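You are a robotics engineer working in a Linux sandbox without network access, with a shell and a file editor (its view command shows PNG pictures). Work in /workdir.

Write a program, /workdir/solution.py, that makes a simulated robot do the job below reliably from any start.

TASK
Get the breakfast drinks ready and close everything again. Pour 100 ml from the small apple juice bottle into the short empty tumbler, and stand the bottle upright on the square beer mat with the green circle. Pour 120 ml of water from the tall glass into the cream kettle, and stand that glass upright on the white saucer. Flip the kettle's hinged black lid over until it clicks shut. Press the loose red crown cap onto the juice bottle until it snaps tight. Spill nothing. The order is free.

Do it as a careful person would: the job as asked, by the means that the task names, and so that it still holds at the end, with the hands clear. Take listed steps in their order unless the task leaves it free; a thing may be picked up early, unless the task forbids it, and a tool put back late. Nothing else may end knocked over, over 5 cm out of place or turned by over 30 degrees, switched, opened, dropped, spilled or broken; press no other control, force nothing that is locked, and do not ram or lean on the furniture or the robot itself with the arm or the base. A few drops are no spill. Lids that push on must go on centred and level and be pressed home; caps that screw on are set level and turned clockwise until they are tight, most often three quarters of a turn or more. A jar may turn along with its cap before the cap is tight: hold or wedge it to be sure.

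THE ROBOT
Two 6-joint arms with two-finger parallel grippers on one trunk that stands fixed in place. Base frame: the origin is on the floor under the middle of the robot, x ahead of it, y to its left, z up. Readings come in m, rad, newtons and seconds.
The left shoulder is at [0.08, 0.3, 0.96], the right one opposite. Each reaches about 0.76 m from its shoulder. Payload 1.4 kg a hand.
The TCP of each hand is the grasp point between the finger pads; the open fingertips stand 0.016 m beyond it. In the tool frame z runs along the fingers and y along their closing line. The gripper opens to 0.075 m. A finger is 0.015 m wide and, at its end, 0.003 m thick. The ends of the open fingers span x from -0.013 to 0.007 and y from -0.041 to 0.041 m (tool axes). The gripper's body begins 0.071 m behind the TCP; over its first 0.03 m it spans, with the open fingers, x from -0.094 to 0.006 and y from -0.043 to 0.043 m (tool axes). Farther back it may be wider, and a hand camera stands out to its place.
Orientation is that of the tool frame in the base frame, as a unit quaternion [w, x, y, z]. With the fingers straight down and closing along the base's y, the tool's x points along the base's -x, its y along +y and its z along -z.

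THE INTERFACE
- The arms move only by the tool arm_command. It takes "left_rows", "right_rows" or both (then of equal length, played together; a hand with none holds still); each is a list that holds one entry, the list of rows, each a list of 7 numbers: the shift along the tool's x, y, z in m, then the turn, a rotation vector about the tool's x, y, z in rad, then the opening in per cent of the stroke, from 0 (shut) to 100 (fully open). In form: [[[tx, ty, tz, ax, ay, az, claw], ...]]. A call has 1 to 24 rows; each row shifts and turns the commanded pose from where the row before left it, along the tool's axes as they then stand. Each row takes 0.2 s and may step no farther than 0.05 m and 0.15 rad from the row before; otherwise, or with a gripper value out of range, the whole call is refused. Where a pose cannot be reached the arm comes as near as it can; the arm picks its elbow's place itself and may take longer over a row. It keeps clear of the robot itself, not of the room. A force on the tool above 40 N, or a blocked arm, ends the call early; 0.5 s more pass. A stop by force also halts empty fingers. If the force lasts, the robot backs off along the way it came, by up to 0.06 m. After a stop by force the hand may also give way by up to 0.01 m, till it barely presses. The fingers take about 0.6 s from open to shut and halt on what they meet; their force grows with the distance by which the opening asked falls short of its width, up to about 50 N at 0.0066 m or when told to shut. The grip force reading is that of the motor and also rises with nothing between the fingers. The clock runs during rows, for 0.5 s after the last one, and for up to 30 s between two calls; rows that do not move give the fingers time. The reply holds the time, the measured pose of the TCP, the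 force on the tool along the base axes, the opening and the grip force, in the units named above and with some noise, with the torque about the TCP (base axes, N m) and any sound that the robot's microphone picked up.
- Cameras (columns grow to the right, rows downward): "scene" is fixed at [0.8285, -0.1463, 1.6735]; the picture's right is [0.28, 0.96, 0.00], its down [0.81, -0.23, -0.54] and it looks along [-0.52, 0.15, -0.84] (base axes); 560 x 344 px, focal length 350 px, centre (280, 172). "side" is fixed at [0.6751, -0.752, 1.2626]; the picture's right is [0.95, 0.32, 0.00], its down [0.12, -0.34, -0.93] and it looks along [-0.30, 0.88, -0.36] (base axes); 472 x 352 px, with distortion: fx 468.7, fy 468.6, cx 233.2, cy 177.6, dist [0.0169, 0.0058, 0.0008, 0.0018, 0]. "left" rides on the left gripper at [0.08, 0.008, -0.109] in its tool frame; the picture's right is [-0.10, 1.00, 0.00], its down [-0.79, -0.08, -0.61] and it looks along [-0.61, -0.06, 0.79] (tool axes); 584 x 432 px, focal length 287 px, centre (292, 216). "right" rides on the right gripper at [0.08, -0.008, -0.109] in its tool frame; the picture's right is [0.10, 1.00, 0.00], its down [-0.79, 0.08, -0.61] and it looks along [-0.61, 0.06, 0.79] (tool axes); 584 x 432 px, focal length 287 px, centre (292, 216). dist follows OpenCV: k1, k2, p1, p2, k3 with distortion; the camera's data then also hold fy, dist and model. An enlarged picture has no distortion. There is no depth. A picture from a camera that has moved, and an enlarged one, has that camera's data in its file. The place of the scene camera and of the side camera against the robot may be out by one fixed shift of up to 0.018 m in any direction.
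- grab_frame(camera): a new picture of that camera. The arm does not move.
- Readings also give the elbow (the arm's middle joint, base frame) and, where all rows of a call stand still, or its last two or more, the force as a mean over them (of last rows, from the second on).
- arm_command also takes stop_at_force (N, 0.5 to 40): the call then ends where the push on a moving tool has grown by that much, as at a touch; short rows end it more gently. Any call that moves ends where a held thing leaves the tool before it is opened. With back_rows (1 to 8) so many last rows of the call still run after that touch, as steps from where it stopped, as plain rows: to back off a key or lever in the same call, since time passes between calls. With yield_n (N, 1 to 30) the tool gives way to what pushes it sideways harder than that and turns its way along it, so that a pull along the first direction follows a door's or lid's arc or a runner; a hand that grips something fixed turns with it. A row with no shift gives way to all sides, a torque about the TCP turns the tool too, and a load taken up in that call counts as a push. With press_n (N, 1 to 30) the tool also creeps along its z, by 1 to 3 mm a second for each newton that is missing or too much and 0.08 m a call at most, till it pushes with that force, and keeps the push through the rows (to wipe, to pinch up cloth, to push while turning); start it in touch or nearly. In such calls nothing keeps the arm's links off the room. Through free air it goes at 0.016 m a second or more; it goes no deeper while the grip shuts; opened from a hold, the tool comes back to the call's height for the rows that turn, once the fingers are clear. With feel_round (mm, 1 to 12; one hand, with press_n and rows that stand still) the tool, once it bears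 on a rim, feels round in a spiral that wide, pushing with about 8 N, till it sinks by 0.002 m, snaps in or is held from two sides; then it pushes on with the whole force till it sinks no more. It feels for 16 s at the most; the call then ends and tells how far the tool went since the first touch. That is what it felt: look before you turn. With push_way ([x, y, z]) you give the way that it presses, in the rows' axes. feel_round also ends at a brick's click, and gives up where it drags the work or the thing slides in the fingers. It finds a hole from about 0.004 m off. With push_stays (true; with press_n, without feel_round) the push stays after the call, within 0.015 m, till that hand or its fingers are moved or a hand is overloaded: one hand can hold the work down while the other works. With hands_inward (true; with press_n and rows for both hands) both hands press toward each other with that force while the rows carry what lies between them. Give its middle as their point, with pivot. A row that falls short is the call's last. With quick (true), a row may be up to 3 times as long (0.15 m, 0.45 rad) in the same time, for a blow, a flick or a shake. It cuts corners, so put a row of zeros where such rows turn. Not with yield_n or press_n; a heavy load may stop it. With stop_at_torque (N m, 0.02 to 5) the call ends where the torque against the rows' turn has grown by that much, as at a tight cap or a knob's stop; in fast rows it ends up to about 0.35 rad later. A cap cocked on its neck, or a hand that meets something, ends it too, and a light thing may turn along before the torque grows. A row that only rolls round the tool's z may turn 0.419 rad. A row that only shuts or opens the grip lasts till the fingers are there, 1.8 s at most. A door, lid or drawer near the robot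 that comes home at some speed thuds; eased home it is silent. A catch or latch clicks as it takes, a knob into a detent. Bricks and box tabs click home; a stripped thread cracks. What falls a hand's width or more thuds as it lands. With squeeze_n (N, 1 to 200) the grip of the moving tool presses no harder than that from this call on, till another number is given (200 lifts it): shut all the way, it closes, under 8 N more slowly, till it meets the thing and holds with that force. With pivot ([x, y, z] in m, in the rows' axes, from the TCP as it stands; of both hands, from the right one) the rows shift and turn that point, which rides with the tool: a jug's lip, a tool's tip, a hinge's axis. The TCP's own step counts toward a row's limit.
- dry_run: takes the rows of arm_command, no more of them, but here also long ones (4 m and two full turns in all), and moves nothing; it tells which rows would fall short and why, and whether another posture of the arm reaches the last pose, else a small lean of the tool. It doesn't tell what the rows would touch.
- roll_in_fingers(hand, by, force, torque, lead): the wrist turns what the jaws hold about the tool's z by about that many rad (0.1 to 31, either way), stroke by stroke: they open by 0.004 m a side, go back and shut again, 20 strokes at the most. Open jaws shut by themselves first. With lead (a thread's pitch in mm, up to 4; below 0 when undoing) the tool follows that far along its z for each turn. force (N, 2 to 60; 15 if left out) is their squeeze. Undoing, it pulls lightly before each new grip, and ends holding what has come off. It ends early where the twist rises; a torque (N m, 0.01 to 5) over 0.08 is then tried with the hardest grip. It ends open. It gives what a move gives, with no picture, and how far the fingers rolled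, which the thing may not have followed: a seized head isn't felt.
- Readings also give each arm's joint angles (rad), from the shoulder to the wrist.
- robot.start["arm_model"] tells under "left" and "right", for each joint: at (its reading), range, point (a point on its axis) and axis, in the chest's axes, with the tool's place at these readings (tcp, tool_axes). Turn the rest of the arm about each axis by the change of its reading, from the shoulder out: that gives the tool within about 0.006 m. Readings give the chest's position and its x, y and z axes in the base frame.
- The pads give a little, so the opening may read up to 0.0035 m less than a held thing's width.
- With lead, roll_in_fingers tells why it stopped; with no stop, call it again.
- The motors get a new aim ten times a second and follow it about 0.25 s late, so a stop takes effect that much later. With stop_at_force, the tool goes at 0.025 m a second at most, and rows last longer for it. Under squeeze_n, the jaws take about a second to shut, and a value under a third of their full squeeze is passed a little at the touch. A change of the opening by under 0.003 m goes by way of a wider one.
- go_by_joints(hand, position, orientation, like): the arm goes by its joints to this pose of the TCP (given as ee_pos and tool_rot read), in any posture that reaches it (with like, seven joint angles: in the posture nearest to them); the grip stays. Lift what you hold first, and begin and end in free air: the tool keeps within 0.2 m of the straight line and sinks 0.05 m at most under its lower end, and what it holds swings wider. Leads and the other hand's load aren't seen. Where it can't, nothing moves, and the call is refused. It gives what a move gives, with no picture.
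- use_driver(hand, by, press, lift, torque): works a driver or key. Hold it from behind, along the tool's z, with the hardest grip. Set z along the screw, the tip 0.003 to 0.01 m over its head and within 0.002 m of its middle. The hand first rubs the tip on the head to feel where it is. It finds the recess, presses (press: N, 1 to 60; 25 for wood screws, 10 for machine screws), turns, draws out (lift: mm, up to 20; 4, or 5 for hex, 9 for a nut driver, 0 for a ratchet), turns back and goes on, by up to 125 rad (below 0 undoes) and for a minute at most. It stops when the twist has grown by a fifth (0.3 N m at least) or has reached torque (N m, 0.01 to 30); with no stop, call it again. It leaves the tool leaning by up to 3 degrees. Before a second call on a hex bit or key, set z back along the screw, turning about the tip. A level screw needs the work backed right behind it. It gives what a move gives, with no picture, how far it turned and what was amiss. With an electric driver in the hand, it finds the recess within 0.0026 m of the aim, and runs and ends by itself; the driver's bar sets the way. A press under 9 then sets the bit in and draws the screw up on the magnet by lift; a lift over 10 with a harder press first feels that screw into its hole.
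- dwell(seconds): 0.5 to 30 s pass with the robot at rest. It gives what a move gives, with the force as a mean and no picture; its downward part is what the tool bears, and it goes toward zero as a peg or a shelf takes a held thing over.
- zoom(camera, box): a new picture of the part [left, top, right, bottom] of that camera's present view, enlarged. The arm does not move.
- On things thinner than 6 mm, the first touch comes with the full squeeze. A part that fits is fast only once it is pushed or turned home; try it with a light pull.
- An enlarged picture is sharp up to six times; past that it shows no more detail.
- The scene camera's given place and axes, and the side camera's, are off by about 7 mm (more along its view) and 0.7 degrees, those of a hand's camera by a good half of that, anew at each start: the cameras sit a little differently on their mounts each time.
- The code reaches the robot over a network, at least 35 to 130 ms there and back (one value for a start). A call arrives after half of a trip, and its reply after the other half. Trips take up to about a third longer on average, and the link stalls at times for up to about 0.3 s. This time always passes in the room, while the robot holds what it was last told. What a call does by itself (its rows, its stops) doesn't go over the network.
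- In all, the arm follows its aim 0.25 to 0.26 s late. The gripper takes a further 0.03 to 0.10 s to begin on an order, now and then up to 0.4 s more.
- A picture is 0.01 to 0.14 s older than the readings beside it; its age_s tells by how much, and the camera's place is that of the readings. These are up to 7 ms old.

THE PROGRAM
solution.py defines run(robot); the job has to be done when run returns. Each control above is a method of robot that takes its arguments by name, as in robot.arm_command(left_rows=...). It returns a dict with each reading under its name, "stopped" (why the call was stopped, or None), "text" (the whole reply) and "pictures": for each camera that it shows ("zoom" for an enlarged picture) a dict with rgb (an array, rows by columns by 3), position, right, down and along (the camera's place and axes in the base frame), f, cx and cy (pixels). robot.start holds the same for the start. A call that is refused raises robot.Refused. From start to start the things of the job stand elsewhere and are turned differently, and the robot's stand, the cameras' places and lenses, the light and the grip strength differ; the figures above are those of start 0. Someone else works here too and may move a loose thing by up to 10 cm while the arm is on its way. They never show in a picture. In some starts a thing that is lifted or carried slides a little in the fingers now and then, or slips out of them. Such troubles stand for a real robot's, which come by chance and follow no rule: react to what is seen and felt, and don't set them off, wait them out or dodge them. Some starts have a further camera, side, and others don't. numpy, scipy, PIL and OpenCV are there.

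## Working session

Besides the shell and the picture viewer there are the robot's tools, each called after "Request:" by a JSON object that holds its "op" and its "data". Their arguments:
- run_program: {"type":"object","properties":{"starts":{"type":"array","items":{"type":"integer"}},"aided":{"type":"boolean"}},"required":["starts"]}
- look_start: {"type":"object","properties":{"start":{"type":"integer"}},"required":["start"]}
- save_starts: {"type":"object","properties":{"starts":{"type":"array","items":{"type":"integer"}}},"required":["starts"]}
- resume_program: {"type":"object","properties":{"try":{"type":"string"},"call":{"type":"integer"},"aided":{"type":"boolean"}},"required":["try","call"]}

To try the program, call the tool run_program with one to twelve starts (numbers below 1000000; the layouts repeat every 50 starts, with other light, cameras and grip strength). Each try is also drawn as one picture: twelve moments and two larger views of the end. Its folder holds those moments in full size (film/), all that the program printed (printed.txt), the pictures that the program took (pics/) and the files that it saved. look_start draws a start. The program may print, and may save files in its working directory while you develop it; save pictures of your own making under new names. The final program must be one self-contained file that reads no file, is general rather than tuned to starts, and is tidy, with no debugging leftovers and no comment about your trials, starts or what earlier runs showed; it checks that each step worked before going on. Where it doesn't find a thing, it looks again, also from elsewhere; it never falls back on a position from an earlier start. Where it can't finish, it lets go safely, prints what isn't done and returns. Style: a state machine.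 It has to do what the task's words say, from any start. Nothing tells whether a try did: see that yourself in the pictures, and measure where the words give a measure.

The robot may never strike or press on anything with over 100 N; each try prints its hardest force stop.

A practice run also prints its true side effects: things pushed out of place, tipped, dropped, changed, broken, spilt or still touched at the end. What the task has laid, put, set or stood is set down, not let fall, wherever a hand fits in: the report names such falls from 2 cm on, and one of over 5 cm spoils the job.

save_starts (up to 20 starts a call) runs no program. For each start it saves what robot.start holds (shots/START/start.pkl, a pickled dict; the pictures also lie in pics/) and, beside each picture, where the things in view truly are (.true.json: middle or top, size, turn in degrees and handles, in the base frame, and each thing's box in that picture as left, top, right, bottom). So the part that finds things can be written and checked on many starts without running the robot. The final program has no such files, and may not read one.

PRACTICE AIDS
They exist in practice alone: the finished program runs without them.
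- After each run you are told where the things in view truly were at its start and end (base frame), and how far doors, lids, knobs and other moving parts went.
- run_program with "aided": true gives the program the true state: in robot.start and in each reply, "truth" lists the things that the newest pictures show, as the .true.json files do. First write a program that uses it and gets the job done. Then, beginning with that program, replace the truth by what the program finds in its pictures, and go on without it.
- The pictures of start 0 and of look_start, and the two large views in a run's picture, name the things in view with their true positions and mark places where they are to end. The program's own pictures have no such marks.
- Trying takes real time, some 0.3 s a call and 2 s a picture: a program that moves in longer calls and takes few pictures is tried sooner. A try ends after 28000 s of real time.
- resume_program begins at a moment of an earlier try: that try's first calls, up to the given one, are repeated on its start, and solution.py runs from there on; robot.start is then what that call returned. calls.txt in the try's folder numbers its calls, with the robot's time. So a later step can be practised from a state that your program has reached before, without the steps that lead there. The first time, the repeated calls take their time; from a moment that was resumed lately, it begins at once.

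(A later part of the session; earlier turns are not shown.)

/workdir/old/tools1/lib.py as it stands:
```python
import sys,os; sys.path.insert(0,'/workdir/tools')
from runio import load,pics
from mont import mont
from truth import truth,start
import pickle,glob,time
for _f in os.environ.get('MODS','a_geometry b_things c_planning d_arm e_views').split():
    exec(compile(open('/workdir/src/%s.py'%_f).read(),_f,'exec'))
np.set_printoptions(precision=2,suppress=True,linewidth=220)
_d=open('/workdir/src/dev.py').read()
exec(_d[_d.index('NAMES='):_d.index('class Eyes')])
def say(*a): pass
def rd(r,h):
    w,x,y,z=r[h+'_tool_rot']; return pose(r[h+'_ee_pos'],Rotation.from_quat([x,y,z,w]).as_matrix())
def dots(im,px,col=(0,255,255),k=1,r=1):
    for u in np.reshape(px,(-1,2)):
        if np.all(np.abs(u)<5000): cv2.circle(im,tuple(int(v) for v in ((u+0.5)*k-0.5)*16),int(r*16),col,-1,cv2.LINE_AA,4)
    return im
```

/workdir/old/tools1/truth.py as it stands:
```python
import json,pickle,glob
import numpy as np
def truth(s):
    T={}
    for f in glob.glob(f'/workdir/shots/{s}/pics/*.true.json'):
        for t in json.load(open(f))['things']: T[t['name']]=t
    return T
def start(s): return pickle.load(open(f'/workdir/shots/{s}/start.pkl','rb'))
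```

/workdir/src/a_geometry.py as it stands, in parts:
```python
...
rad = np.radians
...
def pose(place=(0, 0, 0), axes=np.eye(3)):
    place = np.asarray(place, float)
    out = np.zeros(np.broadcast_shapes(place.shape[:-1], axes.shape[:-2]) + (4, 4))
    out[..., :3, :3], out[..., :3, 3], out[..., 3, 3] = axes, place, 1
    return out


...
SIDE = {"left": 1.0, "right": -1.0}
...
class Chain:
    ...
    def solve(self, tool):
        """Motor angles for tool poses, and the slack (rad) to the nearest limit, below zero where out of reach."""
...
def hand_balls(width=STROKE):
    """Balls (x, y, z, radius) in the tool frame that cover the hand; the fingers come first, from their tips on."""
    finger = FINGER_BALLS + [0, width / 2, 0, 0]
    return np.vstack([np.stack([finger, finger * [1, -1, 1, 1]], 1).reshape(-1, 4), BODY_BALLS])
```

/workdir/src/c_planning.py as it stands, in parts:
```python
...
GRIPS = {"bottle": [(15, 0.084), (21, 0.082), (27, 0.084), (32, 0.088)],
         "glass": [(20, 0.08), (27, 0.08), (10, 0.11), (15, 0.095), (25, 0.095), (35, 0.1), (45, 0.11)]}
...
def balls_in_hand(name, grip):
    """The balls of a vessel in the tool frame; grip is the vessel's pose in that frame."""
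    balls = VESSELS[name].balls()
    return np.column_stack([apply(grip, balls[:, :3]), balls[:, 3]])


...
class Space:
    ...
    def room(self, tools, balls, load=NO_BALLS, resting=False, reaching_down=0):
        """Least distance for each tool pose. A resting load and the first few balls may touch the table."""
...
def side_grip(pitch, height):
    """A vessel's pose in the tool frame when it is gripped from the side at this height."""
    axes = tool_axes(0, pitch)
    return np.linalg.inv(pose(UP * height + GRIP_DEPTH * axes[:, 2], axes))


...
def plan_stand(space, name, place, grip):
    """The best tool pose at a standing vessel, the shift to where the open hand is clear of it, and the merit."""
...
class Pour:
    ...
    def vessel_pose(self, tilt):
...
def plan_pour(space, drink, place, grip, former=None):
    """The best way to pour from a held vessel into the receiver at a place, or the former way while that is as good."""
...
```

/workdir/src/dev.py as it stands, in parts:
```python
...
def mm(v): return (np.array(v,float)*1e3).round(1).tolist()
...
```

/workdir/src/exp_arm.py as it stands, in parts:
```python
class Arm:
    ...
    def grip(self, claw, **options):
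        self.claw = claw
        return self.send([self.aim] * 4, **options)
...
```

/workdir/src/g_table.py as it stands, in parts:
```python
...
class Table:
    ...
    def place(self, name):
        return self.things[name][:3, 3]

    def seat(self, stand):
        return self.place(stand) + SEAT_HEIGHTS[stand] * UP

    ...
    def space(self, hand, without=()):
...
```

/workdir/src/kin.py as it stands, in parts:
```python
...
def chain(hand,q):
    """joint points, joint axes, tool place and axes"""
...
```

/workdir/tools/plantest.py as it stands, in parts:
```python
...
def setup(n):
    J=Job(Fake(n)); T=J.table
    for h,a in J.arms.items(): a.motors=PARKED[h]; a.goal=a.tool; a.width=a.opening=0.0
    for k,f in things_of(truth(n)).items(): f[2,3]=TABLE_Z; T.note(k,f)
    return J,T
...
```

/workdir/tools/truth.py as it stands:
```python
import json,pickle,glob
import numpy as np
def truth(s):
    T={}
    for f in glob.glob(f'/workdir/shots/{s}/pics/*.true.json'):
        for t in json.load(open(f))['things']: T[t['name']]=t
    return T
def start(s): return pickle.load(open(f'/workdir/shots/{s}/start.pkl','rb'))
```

Request:
{"op": "run_program", "data": {"starts": [1,2,3,6,9,12,15,17,18,22,26,34], "aided": true}}

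```text
start 1: the program ran to its end; ended at 326 s after 264 calls; force stops 0; side effects: none; picture: runs/018_start1/film.png
truly, at the start (base frame, m): apple juice bottle middle [0.444, 0.188, 0.841], turned -75.0 degrees; whisky tumbler middle [0.571, 0.162, 0.79], turned 123.0 degrees; beer mat middle [0.416, 0.303, 0.747], turned -80.0 degrees; highball glass middle [0.545, 0.047, 0.821], turned -138.0 degrees; kettle middle [0.553, -0.143, 0.844], turned 23.0 degrees; left saucer middle [0.281, -0.187, 0.753], turned -2.0 degrees; kettle lid middle [0.573, -0.134, 1.002], turned to 81.8 degrees (shut 0.0, open 82.0); crown cap middle [0.3, 0.11, 0.75], turned 90.0 degrees; kettle switch middle [0.613, -0.222, 0.768], turned to 0.0 degrees (shut 0.0, open 14.0); table menu middle [0.77, 0.19, 0.816], turned -90.0 degrees
truly, at the end (base frame, m): apple juice bottle middle [0.413, 0.303, 0.843], turned -65.0 degrees; whisky tumbler middle [0.571, 0.162, 0.79], turned 123.0 degrees; beer mat middle [0.416, 0.303, 0.747], turned -80.0 degrees; highball glass middle [0.281, -0.185, 0.827], turned 156.0 degrees; kettle middle [0.553, -0.143, 0.844], turned 23.0 degrees; left saucer middle [0.281, -0.187, 0.753], turned -2.0 degrees; kettle lid middle [0.527, -0.153, 0.945], turned to -0.0 degrees (shut 0.0, open 82.0); crown cap middle [0.413, 0.303, 0.938], turned 134.0 degrees
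truly, parts that move: kettle lid turns from 0 (shut) to 82 (open) degrees: 81.8 at the start, -0 to 81.8 on the way, -0 at the end; kettle switch turns from 0 (shut) to 14 (open) degrees: 0 at the start, 0 to 0 on the way, 0 at the end
All done.
Poured 102 ml of 100 ml into the tumbler.
Poured 136 ml of 120 ml into the kettle.

start 2: the program ran to its end; ended at 344 s after 267 calls; force stops 0; side effects: none; picture: runs/018_start2/film.png
truly, at the start (base frame, m): apple juice bottle middle [0.693, 0.192, 0.841], turned 73.0 degrees; whisky tumbler middle [0.512, 0.363, 0.79], turned 78.0 degrees; beer mat middle [0.359, 0.298, 0.747], turned -54.0 degrees; highball glass middle [0.482, -0.016, 0.821], turned 136.0 degrees; kettle middle [0.656, -0.026, 0.844], turned 80.0 degrees; left saucer middle [0.33, 0.043, 0.753], turned 162.0 degrees; kettle lid middle [0.659, -0.005, 1.002], turned to 81.8 degrees (shut 0.0, open 82.0); crown cap middle [0.35, 0.16, 0.75], turned 90.0 degrees; table menu middle [0.82, 0.24, 0.816], turned -90.0 degrees
truly, at the end (base frame, m): apple juice bottle middle [0.356, 0.293, 0.843], turned 37.0 degrees; whisky tumbler middle [0.512, 0.363, 0.79], turned 78.0 degrees; beer mat middle [0.359, 0.298, 0.747], turned -54.0 degrees; highball glass middle [0.328, 0.049, 0.827], turned 170.0 degrees; kettle middle [0.656, -0.026, 0.844], turned 79.0 degrees; left saucer middle [0.33, 0.043, 0.753], turned 162.0 degrees; kettle lid middle [0.65, -0.054, 0.945], turned to -0.0 degrees (shut 0.0, open 82.0); crown cap middle [0.356, 0.293, 0.938], turned 146.0 degrees
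truly, parts that move: kettle lid turns from 0 (shut) to 82 (open) degrees: 81.8 at the start, -0 to 81.8 on the way, -0 at the end; kettle switch turns from 0 (shut) to 14 (open) degrees: 0 at the start, 0 to 0 on the way, 0 at the end
All done.
Poured 104 ml of 100 ml into the tumbler.
Poured 121 ml of 120 ml into the kettle.

start 3: the program ran to its end; ended at 436 s after 339 calls; force stops 0; side effects: none; picture: runs/018_start3/film.png
truly, at the start (base frame, m): apple juice bottle middle [0.581, 0.209, 0.841], turned -124.0 degrees; whisky tumbler middle [0.593, 0.385, 0.79], turned -1.0 degrees; beer mat middle [0.383, 0.319, 0.747], turned 109.0 degrees; highball glass middle [0.427, 0.112, 0.821], turned -32.0 degrees; kettle middle [0.544, -0.112, 0.844], turned -176.0 degrees; left saucer middle [0.316, -0.094, 0.753], turned 108.0 degrees; kettle lid middle [0.522, -0.114, 1.002], turned to 81.8 degrees (shut 0.0, open 82.0); crown cap middle [0.35, 0.16, 0.75], turned 90.0 degrees; kettle switch middle [0.514, -0.017, 0.768], turned to 0.0 degrees (shut 0.0, open 14.0); table menu middle [0.82, 0.24, 0.816], turned -90.0 degrees
truly, at the end (base frame, m): apple juice bottle middle [0.386, 0.321, 0.843], turned -77.0 degrees; whisky tumbler middle [0.593, 0.385, 0.79], turned -1.0 degrees; beer mat middle [0.383, 0.319, 0.747], turned 109.0 degrees; highball glass middle [0.321, -0.082, 0.829], turned 8.0 degrees; kettle middle [0.544, -0.112, 0.844], turned -176.0 degrees; left saucer middle [0.316, -0.094, 0.753], turned 108.0 degrees; kettle lid middle [0.572, -0.111, 0.945], turned to -0.0 degrees (shut 0.0, open 82.0); crown cap middle [0.386, 0.321, 0.938], turned 119.0 degrees
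truly, parts that move: kettle lid turns from 0 (shut) to 82 (open) degrees: 81.8 at the start, -0 to 81.8 on the way, -0 at the end; kettle switch turns from 0 (shut) to 14 (open) degrees: 0 at the start, 0 to 0 on the way, 0 at the end
Trouble with the bottle: the bottle slipped in the fingers
All done.
Poured 104 ml of 100 ml into the tumbler.
Poured 126 ml of 120 ml into the kettle.

start 6: the program ran to its end; ended at 328 s after 258 calls; force stops 0; side effects: none; picture: runs/018_start6/film.png
truly, at the start (base frame, m): apple juice bottle middle [0.596, 0.129, 0.841], turned 85.0 degrees; whisky tumbler middle [0.713, 0.333, 0.79], turned 150.0 degrees; beer mat middle [0.432, 0.307, 0.747], turned 86.0 degrees; highball glass middle [0.375, -0.005, 0.821], turned -11.0 degrees; kettle middle [0.632, -0.082, 0.844], turned 112.0 degrees; left saucer middle [0.406, -0.133, 0.753], turned -168.0 degrees; kettle lid middle [0.624, -0.062, 1.002], turned to 81.8 degrees (shut 0.0, open 82.0); crown cap middle [0.35, 0.11, 0.75], turned 90.0 degrees; kettle switch middle [0.713, -0.024, 0.768], turned to 0.0 degrees (shut 0.0, open 14.0); table menu middle [0.82, 0.19, 0.816], turned -90.0 degrees
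truly, at the end (base frame, m): apple juice bottle middle [0.433, 0.304, 0.843], turned 104.0 degrees; whisky tumbler middle [0.713, 0.333, 0.79], turned 150.0 degrees; beer mat middle [0.432, 0.307, 0.747], turned 86.0 degrees; highball glass middle [0.405, -0.133, 0.827], turned -16.0 degrees; kettle middle [0.632, -0.082, 0.844], turned 112.0 degrees; left saucer middle [0.406, -0.133, 0.753], turned -168.0 degrees; kettle lid middle [0.642, -0.108, 0.945], turned to -0.0 degrees (shut 0.0, open 82.0); crown cap middle [0.433, 0.304, 0.938], turned 97.0 degrees
truly, parts that move: kettle lid turns from 0 (shut) to 82 (open) degrees: 81.8 at the start, -0 to 81.8 on the way, -0 at the end; kettle switch turns from 0 (shut) to 14 (open) degrees: 0 at the start, 0 to 0 on the way, 0 at the end
All done.
Poured 99 ml of 100 ml into the tumbler.
Poured 121 ml of 120 ml into the kettle.

start 9: the program ran to its end; ended at 375 s after 315 calls; force stops 0; side effects: none; picture: runs/018_start9/film.png
truly, at the start (base frame, m): apple juice bottle middle [0.646, -0.024, 0.841], turned -76.0 degrees; whisky tumbler middle [0.739, 0.278, 0.79], turned -143.0 degrees; beer mat middle [0.472, 0.236, 0.747], turned -87.0 degrees; highball glass middle [0.551, -0.028, 0.821], turned 102.0 degrees; kettle middle [0.672, -0.23, 0.844], turned -3.0 degrees; left saucer middle [0.45, -0.232, 0.753], turned 52.0 degrees; kettle lid middle [0.694, -0.231, 1.002], turned to 81.8 degrees (shut 0.0, open 82.0); crown cap middle [0.4, 0.06, 0.75], turned 90.0 degrees; kettle switch middle [0.691, -0.328, 0.768], turned to 0.0 degrees (shut 0.0, open 14.0)
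truly, at the end (base frame, m): apple juice bottle middle [0.481, 0.234, 0.843], turned -72.0 degrees; whisky tumbler middle [0.739, 0.278, 0.79], turned -143.0 degrees; beer mat middle [0.478, 0.235, 0.747], turned -87.0 degrees; highball glass middle [0.452, -0.237, 0.827], turned 57.0 degrees; kettle middle [0.673, -0.23, 0.844], turned -3.0 degrees; left saucer middle [0.45, -0.232, 0.753], turned 52.0 degrees; kettle lid middle [0.645, -0.228, 0.945], turned to -0.0 degrees (shut 0.0, open 82.0); crown cap middle [0.481, 0.234, 0.938], turned 118.0 degrees
truly, parts that move: kettle lid turns from 0 (shut) to 82 (open) degrees: 81.8 at the start, -0 to 81.8 on the way, -0 at the end; kettle switch turns from 0 (shut) to 14 (open) degrees: 0 at the start, 0 to 0 on the way, 0 at the end
Trouble with the cap: the cap does not sit well in the fingers
All done.
Poured 103 ml of 100 ml into the tumbler.
Poured 119 ml of 120 ml into the kettle.

start 12: the program ran to its end; ended at 365 s after 291 calls; force stops 0; side effects: none; picture: runs/018_start12/film.png
truly, at the start (base frame, m): apple juice bottle middle [0.571, 0.107, 0.841], turned -162.0 degrees; whisky tumbler middle [0.555, 0.335, 0.79], turned 25.0 degrees; beer mat middle [0.314, 0.299, 0.747], turned -16.0 degrees; highball glass middle [0.584, 0.003, 0.821], turned 69.0 degrees; kettle middle [0.631, -0.192, 0.844], turned -8.0 degrees; left saucer middle [0.356, -0.165, 0.753], turned 45.0 degrees; kettle lid middle [0.653, -0.194, 1.002], turned to 81.8 degrees (shut 0.0, open 82.0); crown cap middle [0.35, 0.11, 0.75], turned 90.0 degrees; kettle switch middle [0.641, -0.291, 0.768], turned to 0.0 degrees (shut 0.0, open 14.0); table menu middle [0.82, 0.19, 0.816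], turned -90.0 degrees
truly, at the end (base frame, m): apple juice bottle middle [0.31, 0.302, 0.843], turned -100.0 degrees; whisky tumbler middle [0.555, 0.335, 0.79], turned 25.0 degrees; beer mat middle [0.314, 0.299, 0.747], turned -16.0 degrees; highball glass middle [0.359, -0.167, 0.827], turned 99.0 degrees; kettle middle [0.631, -0.192, 0.844], turned -9.0 degrees; left saucer middle [0.356, -0.165, 0.753], turned 45.0 degrees; kettle lid middle [0.603, -0.187, 0.945], turned to -0.0 degrees (shut 0.0, open 82.0); crown cap middle [0.31, 0.302, 0.938], turned 131.0 degrees
truly, parts that move: kettle lid turns from 0 (shut) to 82 (open) degrees: 81.8 at the start, -0 to 81.8 on the way, -0 at the end; kettle switch turns from 0 (shut) to 14 (open) degrees: 0 at the start, 0 to 0 on the way, 0 at the end
Trouble with the glass: the glass slipped in the fingers
All done.
Poured 102 ml of 100 ml into the tumbler.
Poured 127 ml of 120 ml into the kettle.

start 15: the program ran to its end; ended at 326 s after 262 calls; force stops 0; side effects: none; picture: runs/018_start15/film.png
truly, at the start (base frame, m): apple juice bottle middle [0.486, 0.042, 0.841], turned 112.0 degrees; whisky tumbler middle [0.697, 0.256, 0.79], turned 50.0 degrees; beer mat middle [0.389, 0.272, 0.747], turned 69.0 degrees; highball glass middle [0.596, 0.036, 0.821], turned 169.0 degrees; kettle middle [0.679, -0.178, 0.844], turned -17.0 degrees; left saucer middle [0.398, -0.194, 0.753], turned 90.0 degrees; kettle lid middle [0.7, -0.184, 1.002], turned to 81.8 degrees (shut 0.0, open 82.0); crown cap middle [0.35, 0.11, 0.75], turned 90.0 degrees; kettle switch middle [0.675, -0.277, 0.768], turned to 0.0 degrees (shut 0.0, open 14.0); table menu middle [0.82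, 0.19, 0.816], turned -90.0 degrees
truly, at the end (base frame, m): apple juice bottle middle [0.39, 0.27, 0.843], turned 117.0 degrees; whisky tumbler middle [0.697, 0.256, 0.79], turned 50.0 degrees; beer mat middle [0.389, 0.272, 0.747], turned 69.0 degrees; highball glass middle [0.393, -0.19, 0.827], turned -171.0 degrees; kettle middle [0.679, -0.178, 0.844], turned -17.0 degrees; left saucer middle [0.398, -0.194, 0.753], turned 90.0 degrees; kettle lid middle [0.652, -0.169, 0.945], turned to -0.0 degrees (shut 0.0, open 82.0); crown cap middle [0.39, 0.27, 0.938], turned -129.0 degrees
truly, parts that move: kettle lid turns from 0 (shut) to 82 (open) degrees: 81.8 at the start, -0 to 81.8 on the way, -0 at the end; kettle switch turns from 0 (shut) to 14 (open) degrees: 0 at the start, 0 to 0 on the way, 0 at the end
All done.
Poured 98 ml of 100 ml into the tumbler.
Poured 121 ml of 120 ml into the kettle.

start 17: the program ran to its end; ended at 317 s after 258 calls; force stops 0; side effects: none; picture: runs/018_start17/film.png
truly, at the start (base frame, m): apple juice bottle middle [0.607, 0.055, 0.841], turned 145.0 degrees; whisky tumbler middle [0.762, 0.272, 0.79], turned -41.0 degrees; beer mat middle [0.361, 0.235, 0.747], turned -70.0 degrees; highball glass middle [0.498, 0.136, 0.821], turned 3.0 degrees; kettle middle [0.593, -0.188, 0.844], turned -9.0 degrees; left saucer middle [0.361, -0.083, 0.753], turned -96.0 degrees; kettle lid middle [0.615, -0.191, 1.002], turned to 81.8 degrees (shut 0.0, open 82.0); crown cap middle [0.4, 0.11, 0.75], turned 90.0 degrees; kettle switch middle [0.602, -0.287, 0.768], turned to 0.0 degrees (shut 0.0, open 14.0)
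truly, at the end (base frame, m): apple juice bottle middle [0.364, 0.233, 0.843], turned 119.0 degrees; whisky tumbler middle [0.762, 0.272, 0.79], turned -41.0 degrees; beer mat middle [0.361, 0.235, 0.747], turned -70.0 degrees; highball glass middle [0.362, -0.09, 0.827], turned -2.0 degrees; kettle middle [0.593, -0.188, 0.844], turned -9.0 degrees; left saucer middle [0.361, -0.083, 0.753], turned -96.0 degrees; kettle lid middle [0.565, -0.183, 0.945], turned to -0.0 degrees (shut 0.0, open 82.0); crown cap middle [0.364, 0.233, 0.938], turned 166.0 degrees
truly, parts that move: kettle lid turns from 0 (shut) to 82 (open) degrees: 81.8 at the start, -0 to 81.8 on the way, -0 at the end; kettle switch turns from 0 (shut) to 14 (open) degrees: 0 at the start, 0 to 0 on the way, 0 at the end
All done.
Poured 104 ml of 100 ml into the tumbler.
Poured 129 ml of 120 ml into the kettle.

start 18: the program ran to its end; ended at 430 s after 337 calls; force stops 0; side effects: none; picture: runs/018_start18/film.png
truly, at the start (base frame, m): apple juice bottle middle [0.711, 0.077, 0.841], turned -147.0 degrees; whisky tumbler middle [0.739, 0.274, 0.79], turned -124.0 degrees; beer mat middle [0.453, 0.306, 0.747], turned 37.0 degrees; highball glass middle [0.474, 0.08, 0.821], turned 174.0 degrees; kettle middle [0.629, -0.091, 0.844], turned -158.0 degrees; left saucer middle [0.369, -0.196, 0.753], turned -69.0 degrees; kettle lid middle [0.609, -0.099, 1.002], turned to 81.8 degrees (shut 0.0, open 82.0); crown cap middle [0.4, 0.11, 0.75], turned 90.0 degrees; kettle switch middle [0.571, -0.01, 0.768], turned to 0.0 degrees (shut 0.0, open 14.0)
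truly, at the end (base frame, m): apple juice bottle middle [0.451, 0.305, 0.843], turned -118.0 degrees; whisky tumbler middle [0.739, 0.274, 0.79], turned -124.0 degrees; beer mat middle [0.453, 0.306, 0.747], turned 37.0 degrees; highball glass middle [0.367, -0.196, 0.827], turned 110.0 degrees; kettle middle [0.629, -0.091, 0.844], turned -158.0 degrees; left saucer middle [0.369, -0.196, 0.753], turned -69.0 degrees; kettle lid middle [0.655, -0.081, 0.945], turned to -0.0 degrees (shut 0.0, open 82.0); crown cap middle [0.451, 0.305, 0.938], turned 121.0 degrees
truly, parts that move: kettle lid turns from 0 (shut) to 82 (open) degrees: 81.8 at the start, -0 to 81.8 on the way, -0 at the end; kettle switch turns from 0 (shut) to 14 (open) degrees: 0 at the start, 0 to 0 on the way, 0 at the end
All done.
Poured 102 ml of 100 ml into the tumbler.
Poured 129 ml of 120 ml into the kettle.

start 22: the program ran to its end; ended at 367 s after 302 calls; force stops 0; side effects: none; picture: runs/018_start22/film.png
truly, at the start (base frame, m): apple juice bottle middle [0.599, 0.096, 0.841], turned -93.0 degrees; whisky tumbler middle [0.614, 0.291, 0.79], turned -16.0 degrees; beer mat middle [0.375, 0.274, 0.747], turned -4.0 degrees; highball glass middle [0.541, 0.181, 0.821], turned -150.0 degrees; kettle middle [0.607, -0.122, 0.844], turned 1.0 degrees; left saucer middle [0.371, -0.098, 0.753], turned -152.0 degrees; kettle lid middle [0.629, -0.121, 1.002], turned to 81.8 degrees (shut 0.0, open 82.0); crown cap middle [0.4, 0.16, 0.75], turned 90.0 degrees; kettle switch middle [0.633, -0.218, 0.768], turned to 0.0 degrees (shut 0.0, open 14.0)
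truly, at the end (base frame, m): apple juice bottle middle [0.376, 0.274, 0.843], turned -75.0 degrees; whisky tumbler middle [0.614, 0.291, 0.79], turned -16.0 degrees; beer mat middle [0.375, 0.274, 0.747], turned -4.0 degrees; highball glass middle [0.375, -0.105, 0.828], turned 176.0 degrees; kettle middle [0.607, -0.122, 0.844], turned 1.0 degrees; left saucer middle [0.371, -0.098, 0.753], turned -152.0 degrees; kettle lid middle [0.579, -0.121, 0.945], turned to -0.0 degrees (shut 0.0, open 82.0); crown cap middle [0.376, 0.274, 0.938], turned 109.0 degrees
truly, parts that move: kettle lid turns from 0 (shut) to 82 (open) degrees: 81.8 at the start, -0 to 81.9 on the way, -0 at the end; kettle switch turns from 0 (shut) to 14 (open) degrees: 0 at the start, 0 to 0 on the way, 0 at the end
All done.
Poured 106 ml of 100 ml into the tumbler.
Poured 116 ml of 120 ml into the kettle.

start 26: the program ran to its end; ended at 280 s after 227 calls; force stops 0; side effects: none; picture: runs/018_start26/film.png
truly, at the start (base frame, m): apple juice bottle middle [0.446, 0.134, 0.841], turned 3.0 degrees; whisky tumbler middle [0.672, 0.265, 0.79], turned 84.0 degrees; beer mat middle [0.385, 0.263, 0.747], turned 76.0 degrees; highball glass middle [0.308, -0.049, 0.821], turned -128.0 degrees; kettle middle [0.538, -0.239, 0.844], turned 176.0 degrees; left saucer middle [0.288, -0.168, 0.753], turned 92.0 degrees; kettle lid middle [0.516, -0.237, 1.002], turned to 81.8 degrees (shut 0.0, open 82.0); kettle switch middle [0.521, -0.14, 0.768], turned to 0.0 degrees (shut 0.0, open 14.0); crown cap middle [0.3, 0.06, 0.75], turned 90.0 degrees; table menu middle [0.77, 0.14, 0.816], turned -90.0 degrees
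truly, at the end (base frame, m): apple juice bottle middle [0.384, 0.265, 0.843], turned 32.0 degrees; whisky tumbler middle [0.672, 0.265, 0.79], turned 84.0 degrees; beer mat middle [0.386, 0.263, 0.747], turned 75.0 degrees; highball glass middle [0.308, -0.049, 0.821], turned -128.0 degrees; kettle middle [0.538, -0.239, 0.844], turned 176.0 degrees; left saucer middle [0.288, -0.168, 0.753], turned 92.0 degrees; kettle lid middle [0.516, -0.237, 1.002], turned to 81.8 degrees (shut 0.0, open 82.0); crown cap middle [0.384, 0.265, 0.938], turned -72.0 degrees
truly, parts that move: kettle lid turns from 0 (shut) to 82 (open) degrees: 81.8 at the start, 81.8 to 81.8 on the way, 81.8 at the end; kettle switch turns from 0 (shut) to 14 (open) degrees: 0 at the start, 0 to 0 on the way, 0 at the end
Trouble with the glass: no room to handle the glass
Trouble with the glass: no room to handle the glass
Trouble with the glass: no room to handle the glass
Trouble with the glass: no room to handle the glass
Trouble with the glass: no room to handle the glass
Trouble with the glass: no room to handle the glass
Not done: glass, lid
Poured 108 ml of 100 ml into the tumbler.
Poured 0 ml of 120 ml into the kettle.

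start 34: the program ran to its end; ended at 238 s after 182 calls; force stops 0; side effects: none; picture: runs/018_start34/film.png
truly, at the start (base frame, m): apple juice bottle middle [0.599, 0.041, 0.841], turned -55.0 degrees; whisky tumbler middle [0.533, 0.316, 0.79], turned -102.0 degrees; beer mat middle [0.392, 0.234, 0.747], turned 153.0 degrees; highball glass middle [0.362, 0.033, 0.821], turned 136.0 degrees; kettle middle [0.595, -0.095, 0.844], turned -178.0 degrees; left saucer middle [0.319, -0.184, 0.753], turned -4.0 degrees; kettle lid middle [0.573, -0.096, 1.002], turned to 81.8 degrees (shut 0.0, open 82.0); crown cap middle [0.35, 0.11, 0.75], turned 90.0 degrees; kettle switch middle [0.568, 0.001, 0.768], turned to 0.0 degrees (shut 0.0, open 14.0); table menu middle [0.82, 0.19, 0.816], turned -90.0 degrees
truly, at the end (base frame, m): apple juice bottle middle [0.393, 0.232, 0.843], turned -68.0 degrees; whisky tumbler middle [0.533, 0.316, 0.79], turned -102.0 degrees; beer mat middle [0.392, 0.234, 0.747], turned 153.0 degrees; highball glass middle [0.362, 0.033, 0.821], turned 136.0 degrees; kettle middle [0.595, -0.095, 0.844], turned -178.0 degrees; left saucer middle [0.319, -0.184, 0.753], turned -4.0 degrees; kettle lid middle [0.573, -0.096, 1.002], turned to 81.8 degrees (shut 0.0, open 82.0); crown cap middle [0.393, 0.232, 0.938], turned 159.0 degrees
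truly, parts that move: kettle lid turns from 0 (shut) to 82 (open) degrees: 81.8 at the start, 81.8 to 81.8 on the way, 81.8 at the end; kettle switch turns from 0 (shut) to 14 (open) degrees: 0 at the start, 0 to 0 on the way, 0 at the end
Trouble with the glass: no room to handle the glass
Trouble with the glass: no room to handle the glass
Trouble with the glass: no room to handle the glass
Trouble with the glass: no room to handle the glass
Trouble with the glass: no room to handle the glass
Trouble with the glass: no room to handle the glass
Not done: glass, lid
Poured 106 ml of 100 ml into the tumbler.
Poured 0 ml of 120 ml into the kettle.
```

```bash
cd /workdir && cat > tools/pulses <<'E'
#!/bin/bash
for r in /workdir/runs/$1; do echo -n "$(basename $r): "; grep -h "PULSE\|POURED\| ready:\|  grip \|pour plan" $r/out.txt | sed 's/.*before ready.*tilt miss \([-0-9.]*\).*/A \1/; s/.*  ready.*tilt miss \([-0-9.]*\).*tilt [0-9.]*\/\([0-9]*\).*/B \1 \2/; s/.*grip.*swing \([-0-9]*\) slide \([0-9]*\).*/G \1 \2/; s/.*pour plan.*way.turn \[ *\([-0-9]*\)\. *\([-0-9]*\)\..*/P \1 \2/' | awk '{ if ($1=="A") printf "m%s", $2; else if ($1=="B") printf "/%s t%s ", $2,$3; else if ($1=="G") {if ($2!=0||$3!=0) printf "G%s,%s ",$2,$3} else if ($1=="P") {if ($3!=last) printf "turn%s ",$3; last=$3} else if ($2=="PULSE") printf "%s%.1f ", substr($3,1,1), $5; else printf "got %s/%s | ", $4, $6}' | tr -d ')'; echo; done
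E
chmod +x tools/pulses; tools/pulses '018_*'
```

```text
018_start1: turn77 m0.09/0.10 t69 b87.3 got 66.9/75.0 | m0.06/0.07 t69 b89.0 got 101.8/99.9 | turn-74 m0.08/0.24 t53 g78.0 G-4,0 got 83.3/102.0 | turn-81 m-0.36/0.16 t53 g81.6 G-6,0 got 135.9/120.0 | G-6,0 
018_start12: turn72 m0.11/0.07 t69 b87.3 got 63.3/75.0 | m0.04/0.18 t69 b89.4 got 101.8/100.0 | turn73 m-0.44/0.34 t53 g77.9 G-4,0 got 93.1/102.0 | m-0.52/0.14 t54 g80.2 G-4,0 got 126.8/120.0 | G-2,0 
018_start15: turn66 m-0.13/0.04 t69 b87.4 got 76.9/75.0 | m-0.14/0.01 t69 b87.9 got 98.1/99.9 | turn75 m-0.32/0.18 t54 g78.0 got 108.6/102.0 | m-0.22/0.20 t54 g78.1 got 121.1/119.9 | 
018_start17: turn-76 m-0.45/0.23 t54 g78.0 got 101.7/102.0 | m-0.63/0.24 t52 g79.1 G-6,0 got 107.4/119.9 | turn-83 m-0.71/0.03 t53 g80.1 G-6,0 got 128.5/119.9 | G-4,0 turn71 m-0.01/-0.03 t69 b87.3 got 64.2/75.0 | m-0.05/-0.12 t69 b89.4 got 103.7/100.0 | 
018_start18: turn72 m-0.23/0.08 t54 g78.0 G-2,0 got 102.9/102.0 | turn-73 m-0.55/-0.19 t54 g78.9 G-2,0 got 128.5/119.9 | turn83 m0.22/-0.07 t69 b87.2 got 67.8/75.0 | m0.11/-0.28 t69 b88.8 got 94.4/100.0 | m-0.14/-0.12 t69 b88.1 got 101.8/101.2 | G-2,0 
018_start2: turn68 m0.08/0.00 t69 b87.2 got 67.8/75.0 | m-0.11/0.33 t69 b88.9 got 103.7/99.9 | turn-78 m-0.18/0.29 t54 g78.1 got 105.7/102.0 | m-0.48/0.46 t54 g78.7 got 121.1/120.0 | 
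018_start22: turn-77 m-0.14/-0.12 t53 g78.2 G-4,0 got 93.6/102.0 | turn-78 m-0.45/-0.06 t54 g80.5 G2,0 got 106.2/120.0 | m-0.29/-0.07 t52 g81.3 G2,0 got 115.9/119.9 | turn-76 m0.02/-0.09 t69 b87.3 G-4,0 got 79.7/75.0 | m-0.24/0.11 t69 b87.5 G-8,0 got 94.4/99.9 | m-0.25/0.38 t70 b87.2 G-8,0 got 105.6/101.2 | G-8,0 
018_start26: turn73 m-0.25/-0.20 t68 b87.2 G-4,10 got 74.2/75.0 | m-0.05/0.33 t70 b88.0 G-4,10 got 108.4/99.9 | G-6,10 
018_start3: turn-69 m-0.12/0.07 t54 g78.1 G8,0 got 102.8/102.0 | m-0.25/-0.42 t52 g79.1 G-6,0 got 126.2/119.9 | turn68 m0.02/0.33 t70 b87.3 G-2,0 got 81.5/75.0 | m-0.05/-0.00 t69 b87.2 G-2,0 got 103.7/99.9 | G-2,0 
018_start34: G2,0 turn79 m-0.17/-0.17 t68 b87.2 got 62.4/75.0 | m-0.32/0.10 t69 b89.4 got 105.6/100.0 | 
018_start6: turn-75 m-0.30/0.31 t69 b87.2 got 70.5/75.0 | m-0.15/-0.15 t69 b88.5 got 99.0/100.0 | turn-80 m-0.18/0.01 t54 g78.0 G-2,0 got 99.4/102.0 | turn-84 m-0.61/0.30 t54 g79.5 G-2,0 got 120.5/120.0 | G-2,0 
018_start9: turn76 m0.04/-0.22 t54 g77.4 got 107.6/102.0 | m-0.50/0.19 t55 g77.7 got 119.1/120.0 | turn83 m-0.38/0.21 t69 b87.3 G-4,0 got 73.3/75.0 | m-0.58/0.31 t69 b88.3 G-2,0 got 102.8/99.9 | 
```

```bash
cd /workdir && cat tools/plantest.py; grep -h "order\|  plan " runs/018_start26/out.txt runs/018_start34/out.txt | cut -c1-150 | uniq
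```

```text
exec(open('/workdir/tools/lib.py').read())
class Fake:
    def __init__(s,n): s.start=start(n)
def setup(n):
    J=Job(Fake(n)); T=J.table
    for h,a in J.arms.items(): a.motors=PARKED[h]; a.goal=a.tool; a.width=a.opening=0.0
    for k,f in things_of(truth(n)).items(): f[2,3]=TABLE_Z; T.note(k,f)
    return J,T
def leg(T,h,a,b,balls,load=NO_BALLS):
    sp=T.space(h); p=sp.route(a,b,balls,load)
    return 'NONE' if p is None else '%d'%(sp.room(p,balls,load).min()*1e3)
if __name__=='__main__':
  for n in range(int(sys.argv[1]),35,int(sys.argv[2])):
    t0=time.time(); J,T=setup(n); J.order_parts(); line='%2d'%n
    for part in J.to_do[1:]:
        if part in J.drinks:
            d=J.drinks[part]; m,h,g=plan_transfer(T,d); park=J.arms[h].goal
            t1,a1,m1=plan_stand(T.space(h,[part]),part,T.place(part),g); r=[leg(T,h,park,shifted(t1,a1),hand_balls())]; T.things.pop(part)
            P=plan_pour(T.space(h),d,T.place(d.receiver),g); m2=P.merit; up=(P.vessel_pose(np.zeros(1))@np.linalg.inv(g))[0]
            t3,a3,m3=plan_stand(T.space(h,[d.stand]),part,T.seat(d.stand),g); hb,ld=hand_balls(0.06),balls_in_hand(part,g)
            r+=[leg(T,h,shifted(t1,HOVER*UP),up,hb,ld),leg(T,h,up,shifted(t3,HOVER*UP),hb,ld)]; T.note(part,pose(T.seat(d.stand))); r.append(leg(T,h,shifted(t3,a3),park,hand_balls()))
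            line+=' | %s%s p%2.0f %2.0f %2.0f %2.0f t%4.0f g%3.0f [%s]'%(part[0],h[0],np.degrees(np.arcsin(-g[2,2])),m1*1e3,m2*1e3,m3*1e3,np.degrees(P.turn),P.gap*1e3,' '.join(r))
        elif part=='cap':
            m,h,g=plan_capping(T); (t1,m1),(t2,m2)=plan_cap(T.space(h,['cap']),T.place('cap'),g),plan_cap(T.space(h,['cap','bottle']),T.place('bottle')+0.19*UP,g); park=J.arms[h].goal; hb=hand_balls(0.05)
            r=[leg(T,h,park,shifted(t1,0.05*UP),hb)]; T.things.pop('cap'); r+=[leg(T,h,shifted(t1,0.05*UP),shifted(t2,0.045*UP),hb),leg(T,h,shifted(t2,0.04*UP),park,hb)]
            line+=' | c%s p%2.0f %2.0f %2.0f [%s]'%(h[0],np.degrees(np.arccos(-g[2,2])),m1*1e3,m2*1e3,' '.join(r))
        else:
            K=T.things['kettle']; c,m,h=max([(*plan_lid(T.space(h,['lid']),K),h) for h in SIDE],key=lambda x:x[1]); park=J.arms[h].goal
            r=[leg(T,h,park,lid_stroke(K,c,LID_BEHIND),hand_balls(0))]; T.lid_angle=0.0; r.append(leg(T,h,lid_stroke(K,c,rad(70)),park,hand_balls(0)))
            line+=' | l%s %2.0f [%s]'%(h[0],m*1e3,' '.join(r))
    print(line,'%.0fs'%(time.time()-t0),flush=True)
[37]    order bottle [22.9, -13.9]
[37]    order glass [-13.9, 22.9]
[42]    plan bottle left [22.9] [4.7, 0.0, 80.2] pitch 21
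[198]    plan glass left [-13.5] [4.9, 0.0, 109.1] pitch 10
[203]    plan glass left [-13.5] [4.9, 0.0, 109.1] pitch 10
[208]    plan glass left [-13.5] [4.9, 0.0, 109.1] pitch 10
[217]    plan glass left [-13.5] [4.9, 0.0, 109.1] pitch 10
[222]    plan glass left [-13.5] [4.9, 0.0, 109.1] pitch 10
[227]    plan glass left [-13.5] [4.9, 0.0, 109.1] pitch 10
[37]    order bottle [4.1, -7.9]
[37]    order glass [-7.0, 4.1]
[42]    plan glass left [-7.0] [4.9, 0.0, 109.1] pitch 10
[47]    plan glass left [-7.0] [4.9, 0.0, 109.1] pitch 10
[52]    plan glass left [-7.0] [4.9, 0.0, 109.1] pitch 10
[57]    plan bottle left [4.1] [4.7, 0.0, 80.2] pitch 21
[172]    plan glass left [-7.8] [4.9, 0.0, 109.1] pitch 10
[177]    plan glass left [-7.8] [4.9, 0.0, 109.1] pitch 10
[182]    plan glass left [-7.8] [4.9, 0.0, 109.1] pitch 10
```

View /workdir/shots/26/pics/000_scene.png

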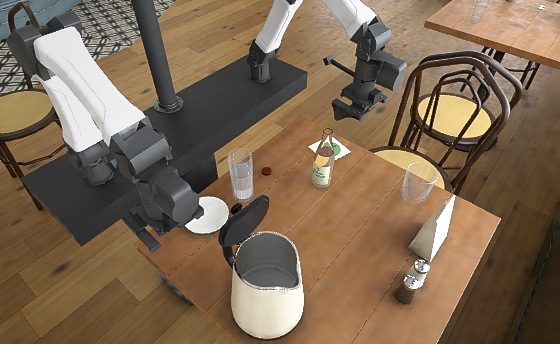

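```bash
cd /workdir && cat > /tmp/p1.py <<'E'
__name__='x'
exec(open('/workdir/tools/plantest.py').read())
for n in map(int,sys.argv[1:]):
    J,T=setup(n); d=J.drinks['glass']; name='glass'; T.things['bottle']=pose(T.seat('mat'))
    for hand in SIDE:
        free, at_stand = T.space(hand, [name]), T.space(hand, [name, d.stand])
        for pitch,height in GRIPS[name]+[(55,0.12),(65,0.125),(0,0.12)]:
            grip=side_grip(rad(pitch),height)
            ends=[plan_stand(free,name,T.place(name),grip)[2],plan_stand(at_stand,name,T.seat(d.stand),grip)[2]]
            P=plan_pour(free,d,T.place('kettle'),grip)
            tilts=np.array([0,d.ready_tilt/2,d.ready_tilt,rad(70),d.most_tilt]); tools=P.vessel_pose(tilts)@np.linalg.inv(grip)
            print(n,hand[0],pitch,height,'ends',mm(ends),'pour %.0f'%(P.merit*1e3),'way %.0f turn %.0f gap %.0f'%(np.degrees(P.way),np.degrees(P.turn),P.gap*1e3),'room',(free.room(tools,hand_balls(0.06),balls_in_hand(name,grip))*1e3).round(),'slack',free.chain.solve(tools)[1].round(2))
E
OMP_NUM_THREADS=1 python3 /tmp/p1.py 26 34
```

```text
26 l 20 0.08 ends [23.3, 23.3] pour -195 way -109 turn -92 gap 15 room [-1596. -1676. -1739. -1757. -1771.] slack [-7.98 -8.38 -8.69 -8.78 -8.86]
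26 l 27 0.08 ends [15.3, 15.6] pour -195 way -106 turn -93 gap 15 room [-1504. -1610. -1691. -1718. -1736.] slack [-7.52 -8.05 -8.46 -8.59 -8.68]
26 l 10 0.11 ends [23.3, 34.6] pour -31 way 27 turn -96 gap 30 room [  6.   0. -31. -31. -30.] slack [0.03 0.09 0.18 0.18 0.16]
26 l 15 0.095 ends [29.6, 30.0] pour -195 way -119 turn -89 gap 15 room [-1785. -1806. -1821. -1834. -1845.] slack [-8.92 -9.03 -9.1  -9.17 -9.22]
26 l 25 0.095 ends [23.7, 24.0] pour -195 way -109 turn -92 gap 15 room [-1582. -1674. -1745. -1771. -1788.] slack [-7.91 -8.37 -8.73 -8.85 -8.94]
26 l 35 0.1 ends [23.2, 23.2] pour -195 way 77 turn -90 gap 15 room [-911. -493. -160.  -94.  -52.] slack [-4.55 -2.47 -0.8  -0.47 -0.26]
26 l 45 0.11 ends [24.5, 24.5] pour -195 way -93 turn -94 gap 15 room [-1183. -1434. -1627. -1691. -1728.] slack [-5.92 -7.17 -8.13 -8.45 -8.64]
26 l 55 0.12 ends [32.1, 35.0] pour -195 way -84 turn -91 gap 15 room [ -980. -1320. -1583. -1677. -1731.] slack [-4.9  -6.6  -7.92 -8.38 -8.66]
26 l 65 0.125 ends [32.3, 35.0] pour -195 way -23 turn 87 gap 15 room [ -759. -1213. -1566. -1689. -1762.] slack [-3.8  -6.07 -7.83 -8.44 -8.81]
26 l 0 0.12 ends [-1.2, 26.7] pour -13 way -121 turn 80 gap 32 room [ 22.  18. -15. -13. -15.] slack [0.11 0.09 0.18 0.12 0.06]
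26 r 20 0.08 ends [11.8, 19.5] pour 16 way -87 turn 85 gap 168 room [ 61. 100.  34.  36.  34.] slack [0.3  0.96 1.09 0.83 0.57]
26 r 27 0.08 ends [14.6, 13.0] pour 15 way 91 turn -86 gap 166 room [ 31. 100.  34.  35.  32.] slack [0.16 0.73 0.96 0.84 0.61]
26 r 10 0.11 ends [9.9, -0.4] pour 17 way 107 turn -62 gap 143 room [ 37. 100.  41.  39.  32.] slack [0.18 0.54 0.84 0.64 0.46]
26 r 15 0.095 ends [6.8, 14.2] pour 17 way 108 turn -74 gap 156 room [ 35. 100.  44.  41.  31.] slack [0.17 0.77 0.96 0.73 0.5 ]
26 r 25 0.095 ends [23.0, 21.1] pour 15 way 90 turn -78 gap 158 room [ 31. 100.  38.  35.  31.] slack [0.15 0.64 1.05 0.9  0.65]
26 r 35 0.1 ends [22.6, 21.3] pour 7 way 67 turn -69 gap 152 room [51. 30. 33. 31. 24.] slack [0.25 0.15 0.42 0.37 0.25]
26 r 45 0.11 ends [24.5, 23.2] pour -19 way -66 turn 85 gap 29 room [ 51.   8. -17. -18. -14.] slack [0.65 0.78 0.48 0.26 0.1 ]
26 r 55 0.12 ends [32.3, 33.9] pour -195 way -31 turn -89 gap 15 room [-206. -387. -527. -587. -624.] slack [-1.03 -1.94 -2.63 -2.93 -3.12]
26 r 65 0.125 ends [32.5, 34.4] pour -195 way -24 turn -95 gap 15 room [-173. -348. -520. -589. -629.] slack [-0.87 -1.74 -2.6  -2.95 -3.14]
26 r 0 0.12 ends [-40.7, -132.0] pour 17 way 95 turn -68 gap 147 room [100. 100.  38.  34.  31.] slack [0.56 0.76 1.04 0.79 0.57]
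34 l 20 0.08 ends [22.8, 23.6] pour -18 way -123 turn 80 gap 17 room [  5.  35. -19. -18. -19.] slack [0.02 0.41 0.65 0.71 0.59]
34 l 27 0.08 ends [15.5, 15.5] pour -20 way -112 turn 98 gap 15 room [  5.  19. -20. -21. -21.] slack [0.02 0.24 0.5  0.54 0.53]
34 l 10 0.11 ends [31.1, 34.9] pour -15 way -118 turn 82 gap 15 room [ 71.  25. -15. -16. -16.] slack [0.45 0.79 0.95 0.86 0.6 ]
34 l 15 0.095 ends [29.5, 30.3] pour -18 way -94 turn 83 gap 15 room [ 62.   4. -16. -18. -19.] slack [0.5  0.62 0.54 0.46 0.4 ]
34 l 25 0.095 ends [23.8, 23.9] pour -21 way -104 turn 90 gap 15 room [ 36.  19. -21. -22. -23.] slack [0.18 0.09 0.21 0.23 0.24]
34 l 35 0.1 ends [23.1, 23.1] pour -195 way -84 turn -93 gap 15 room [-1069. -1242. -1374. -1419. -1447.] slack [-5.34 -6.21 -6.87 -7.1  -7.24]
34 l 45 0.11 ends [24.4, 24.4] pour -195 way -78 turn -89 gap 15 room [ -908. -1149. -1338. -1407. -1451.] slack [-4.54 -5.74 -6.69 -7.04 -7.26]
34 l 55 0.12 ends [34.5, 34.9] pour -195 way -73 turn -90 gap 15 room [ -786. -1085. -1319. -1405. -1457.] slack [-3.93 -5.43 -6.6  -7.03 -7.29]
34 l 65 0.125 ends [34.7, -4.5] pour -195 way -8 turn 94 gap 15 room [ -599.  -992. -1295. -1400. -1459.] slack [-3.   -4.96 -6.48 -7.   -7.3 ]
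34 l 0 0.12 ends [-14.3, 28.8] pour 14 way 27 turn -82 gap 163 room [64. 38. 38. 33. 30.] slack [0.32 0.19 0.33 0.25 0.19]
34 r 20 0.08 ends [23.6, 20.6] pour 14 way 87 turn -73 gap 160 room [73. 58. 37. 38. 32.] slack [0.36 0.29 0.62 0.59 0.6 ]
34 r 27 0.08 ends [15.5, 13.3] pour 7 way 85 turn -77 gap 155 room [30. 27. 29. 30. 24.] slack [0.15 0.14 0.45 0.48 0.4 ]
34 r 10 0.11 ends [33.0, 13.6] pour 16 way 102 turn -70 gap 152 room [54. 92. 41. 38. 31.] slack [0.27 0.46 0.8  0.82 0.65]
34 r 15 0.095 ends [30.3, 21.0] pour 15 way 101 turn -68 gap 152 room [31. 59. 39. 39. 32.] slack [0.16 0.29 0.65 0.67 0.67]
34 r 25 0.095 ends [23.9, 21.4] pour 0 way 89 turn -68 gap 141 room [15. 19. 24. 24. 15.] slack [0.08 0.09 0.25 0.22 0.26]
34 r 35 0.1 ends [23.1, 21.6] pour -23 way -59 turn 60 gap 31 room [ 24.   4. -20. -20. -20.] slack [0.12 0.22 0.46 0.47 0.52]
34 r 45 0.11 ends [24.4, 23.2] pour -195 way 64 turn 95 gap 15 room [ -627.  -813.  -954. -1004. -1033.] slack [-3.14 -4.06 -4.77 -5.02 -5.17]
34 r 55 0.12 ends [34.6, 34.1] pour -195 way 57 turn 90 gap 15 room [ -454.  -709.  -909.  -983. -1027.] slack [-2.27 -3.55 -4.54 -4.91 -5.13]
34 r 65 0.125 ends [34.7, 34.5] pour -195 way -9 turn -91 gap 15 room [ -338.  -645.  -882.  -970. -1022.] slack [-1.69 -3.22 -4.41 -4.85 -5.11]
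34 r 0 0.12 ends [11.4, -98.9] pour 17 way 108 turn -64 gap 145 room [50. 76. 41. 37. 34.] slack [0.25 0.38 0.82 0.79 0.58]
```

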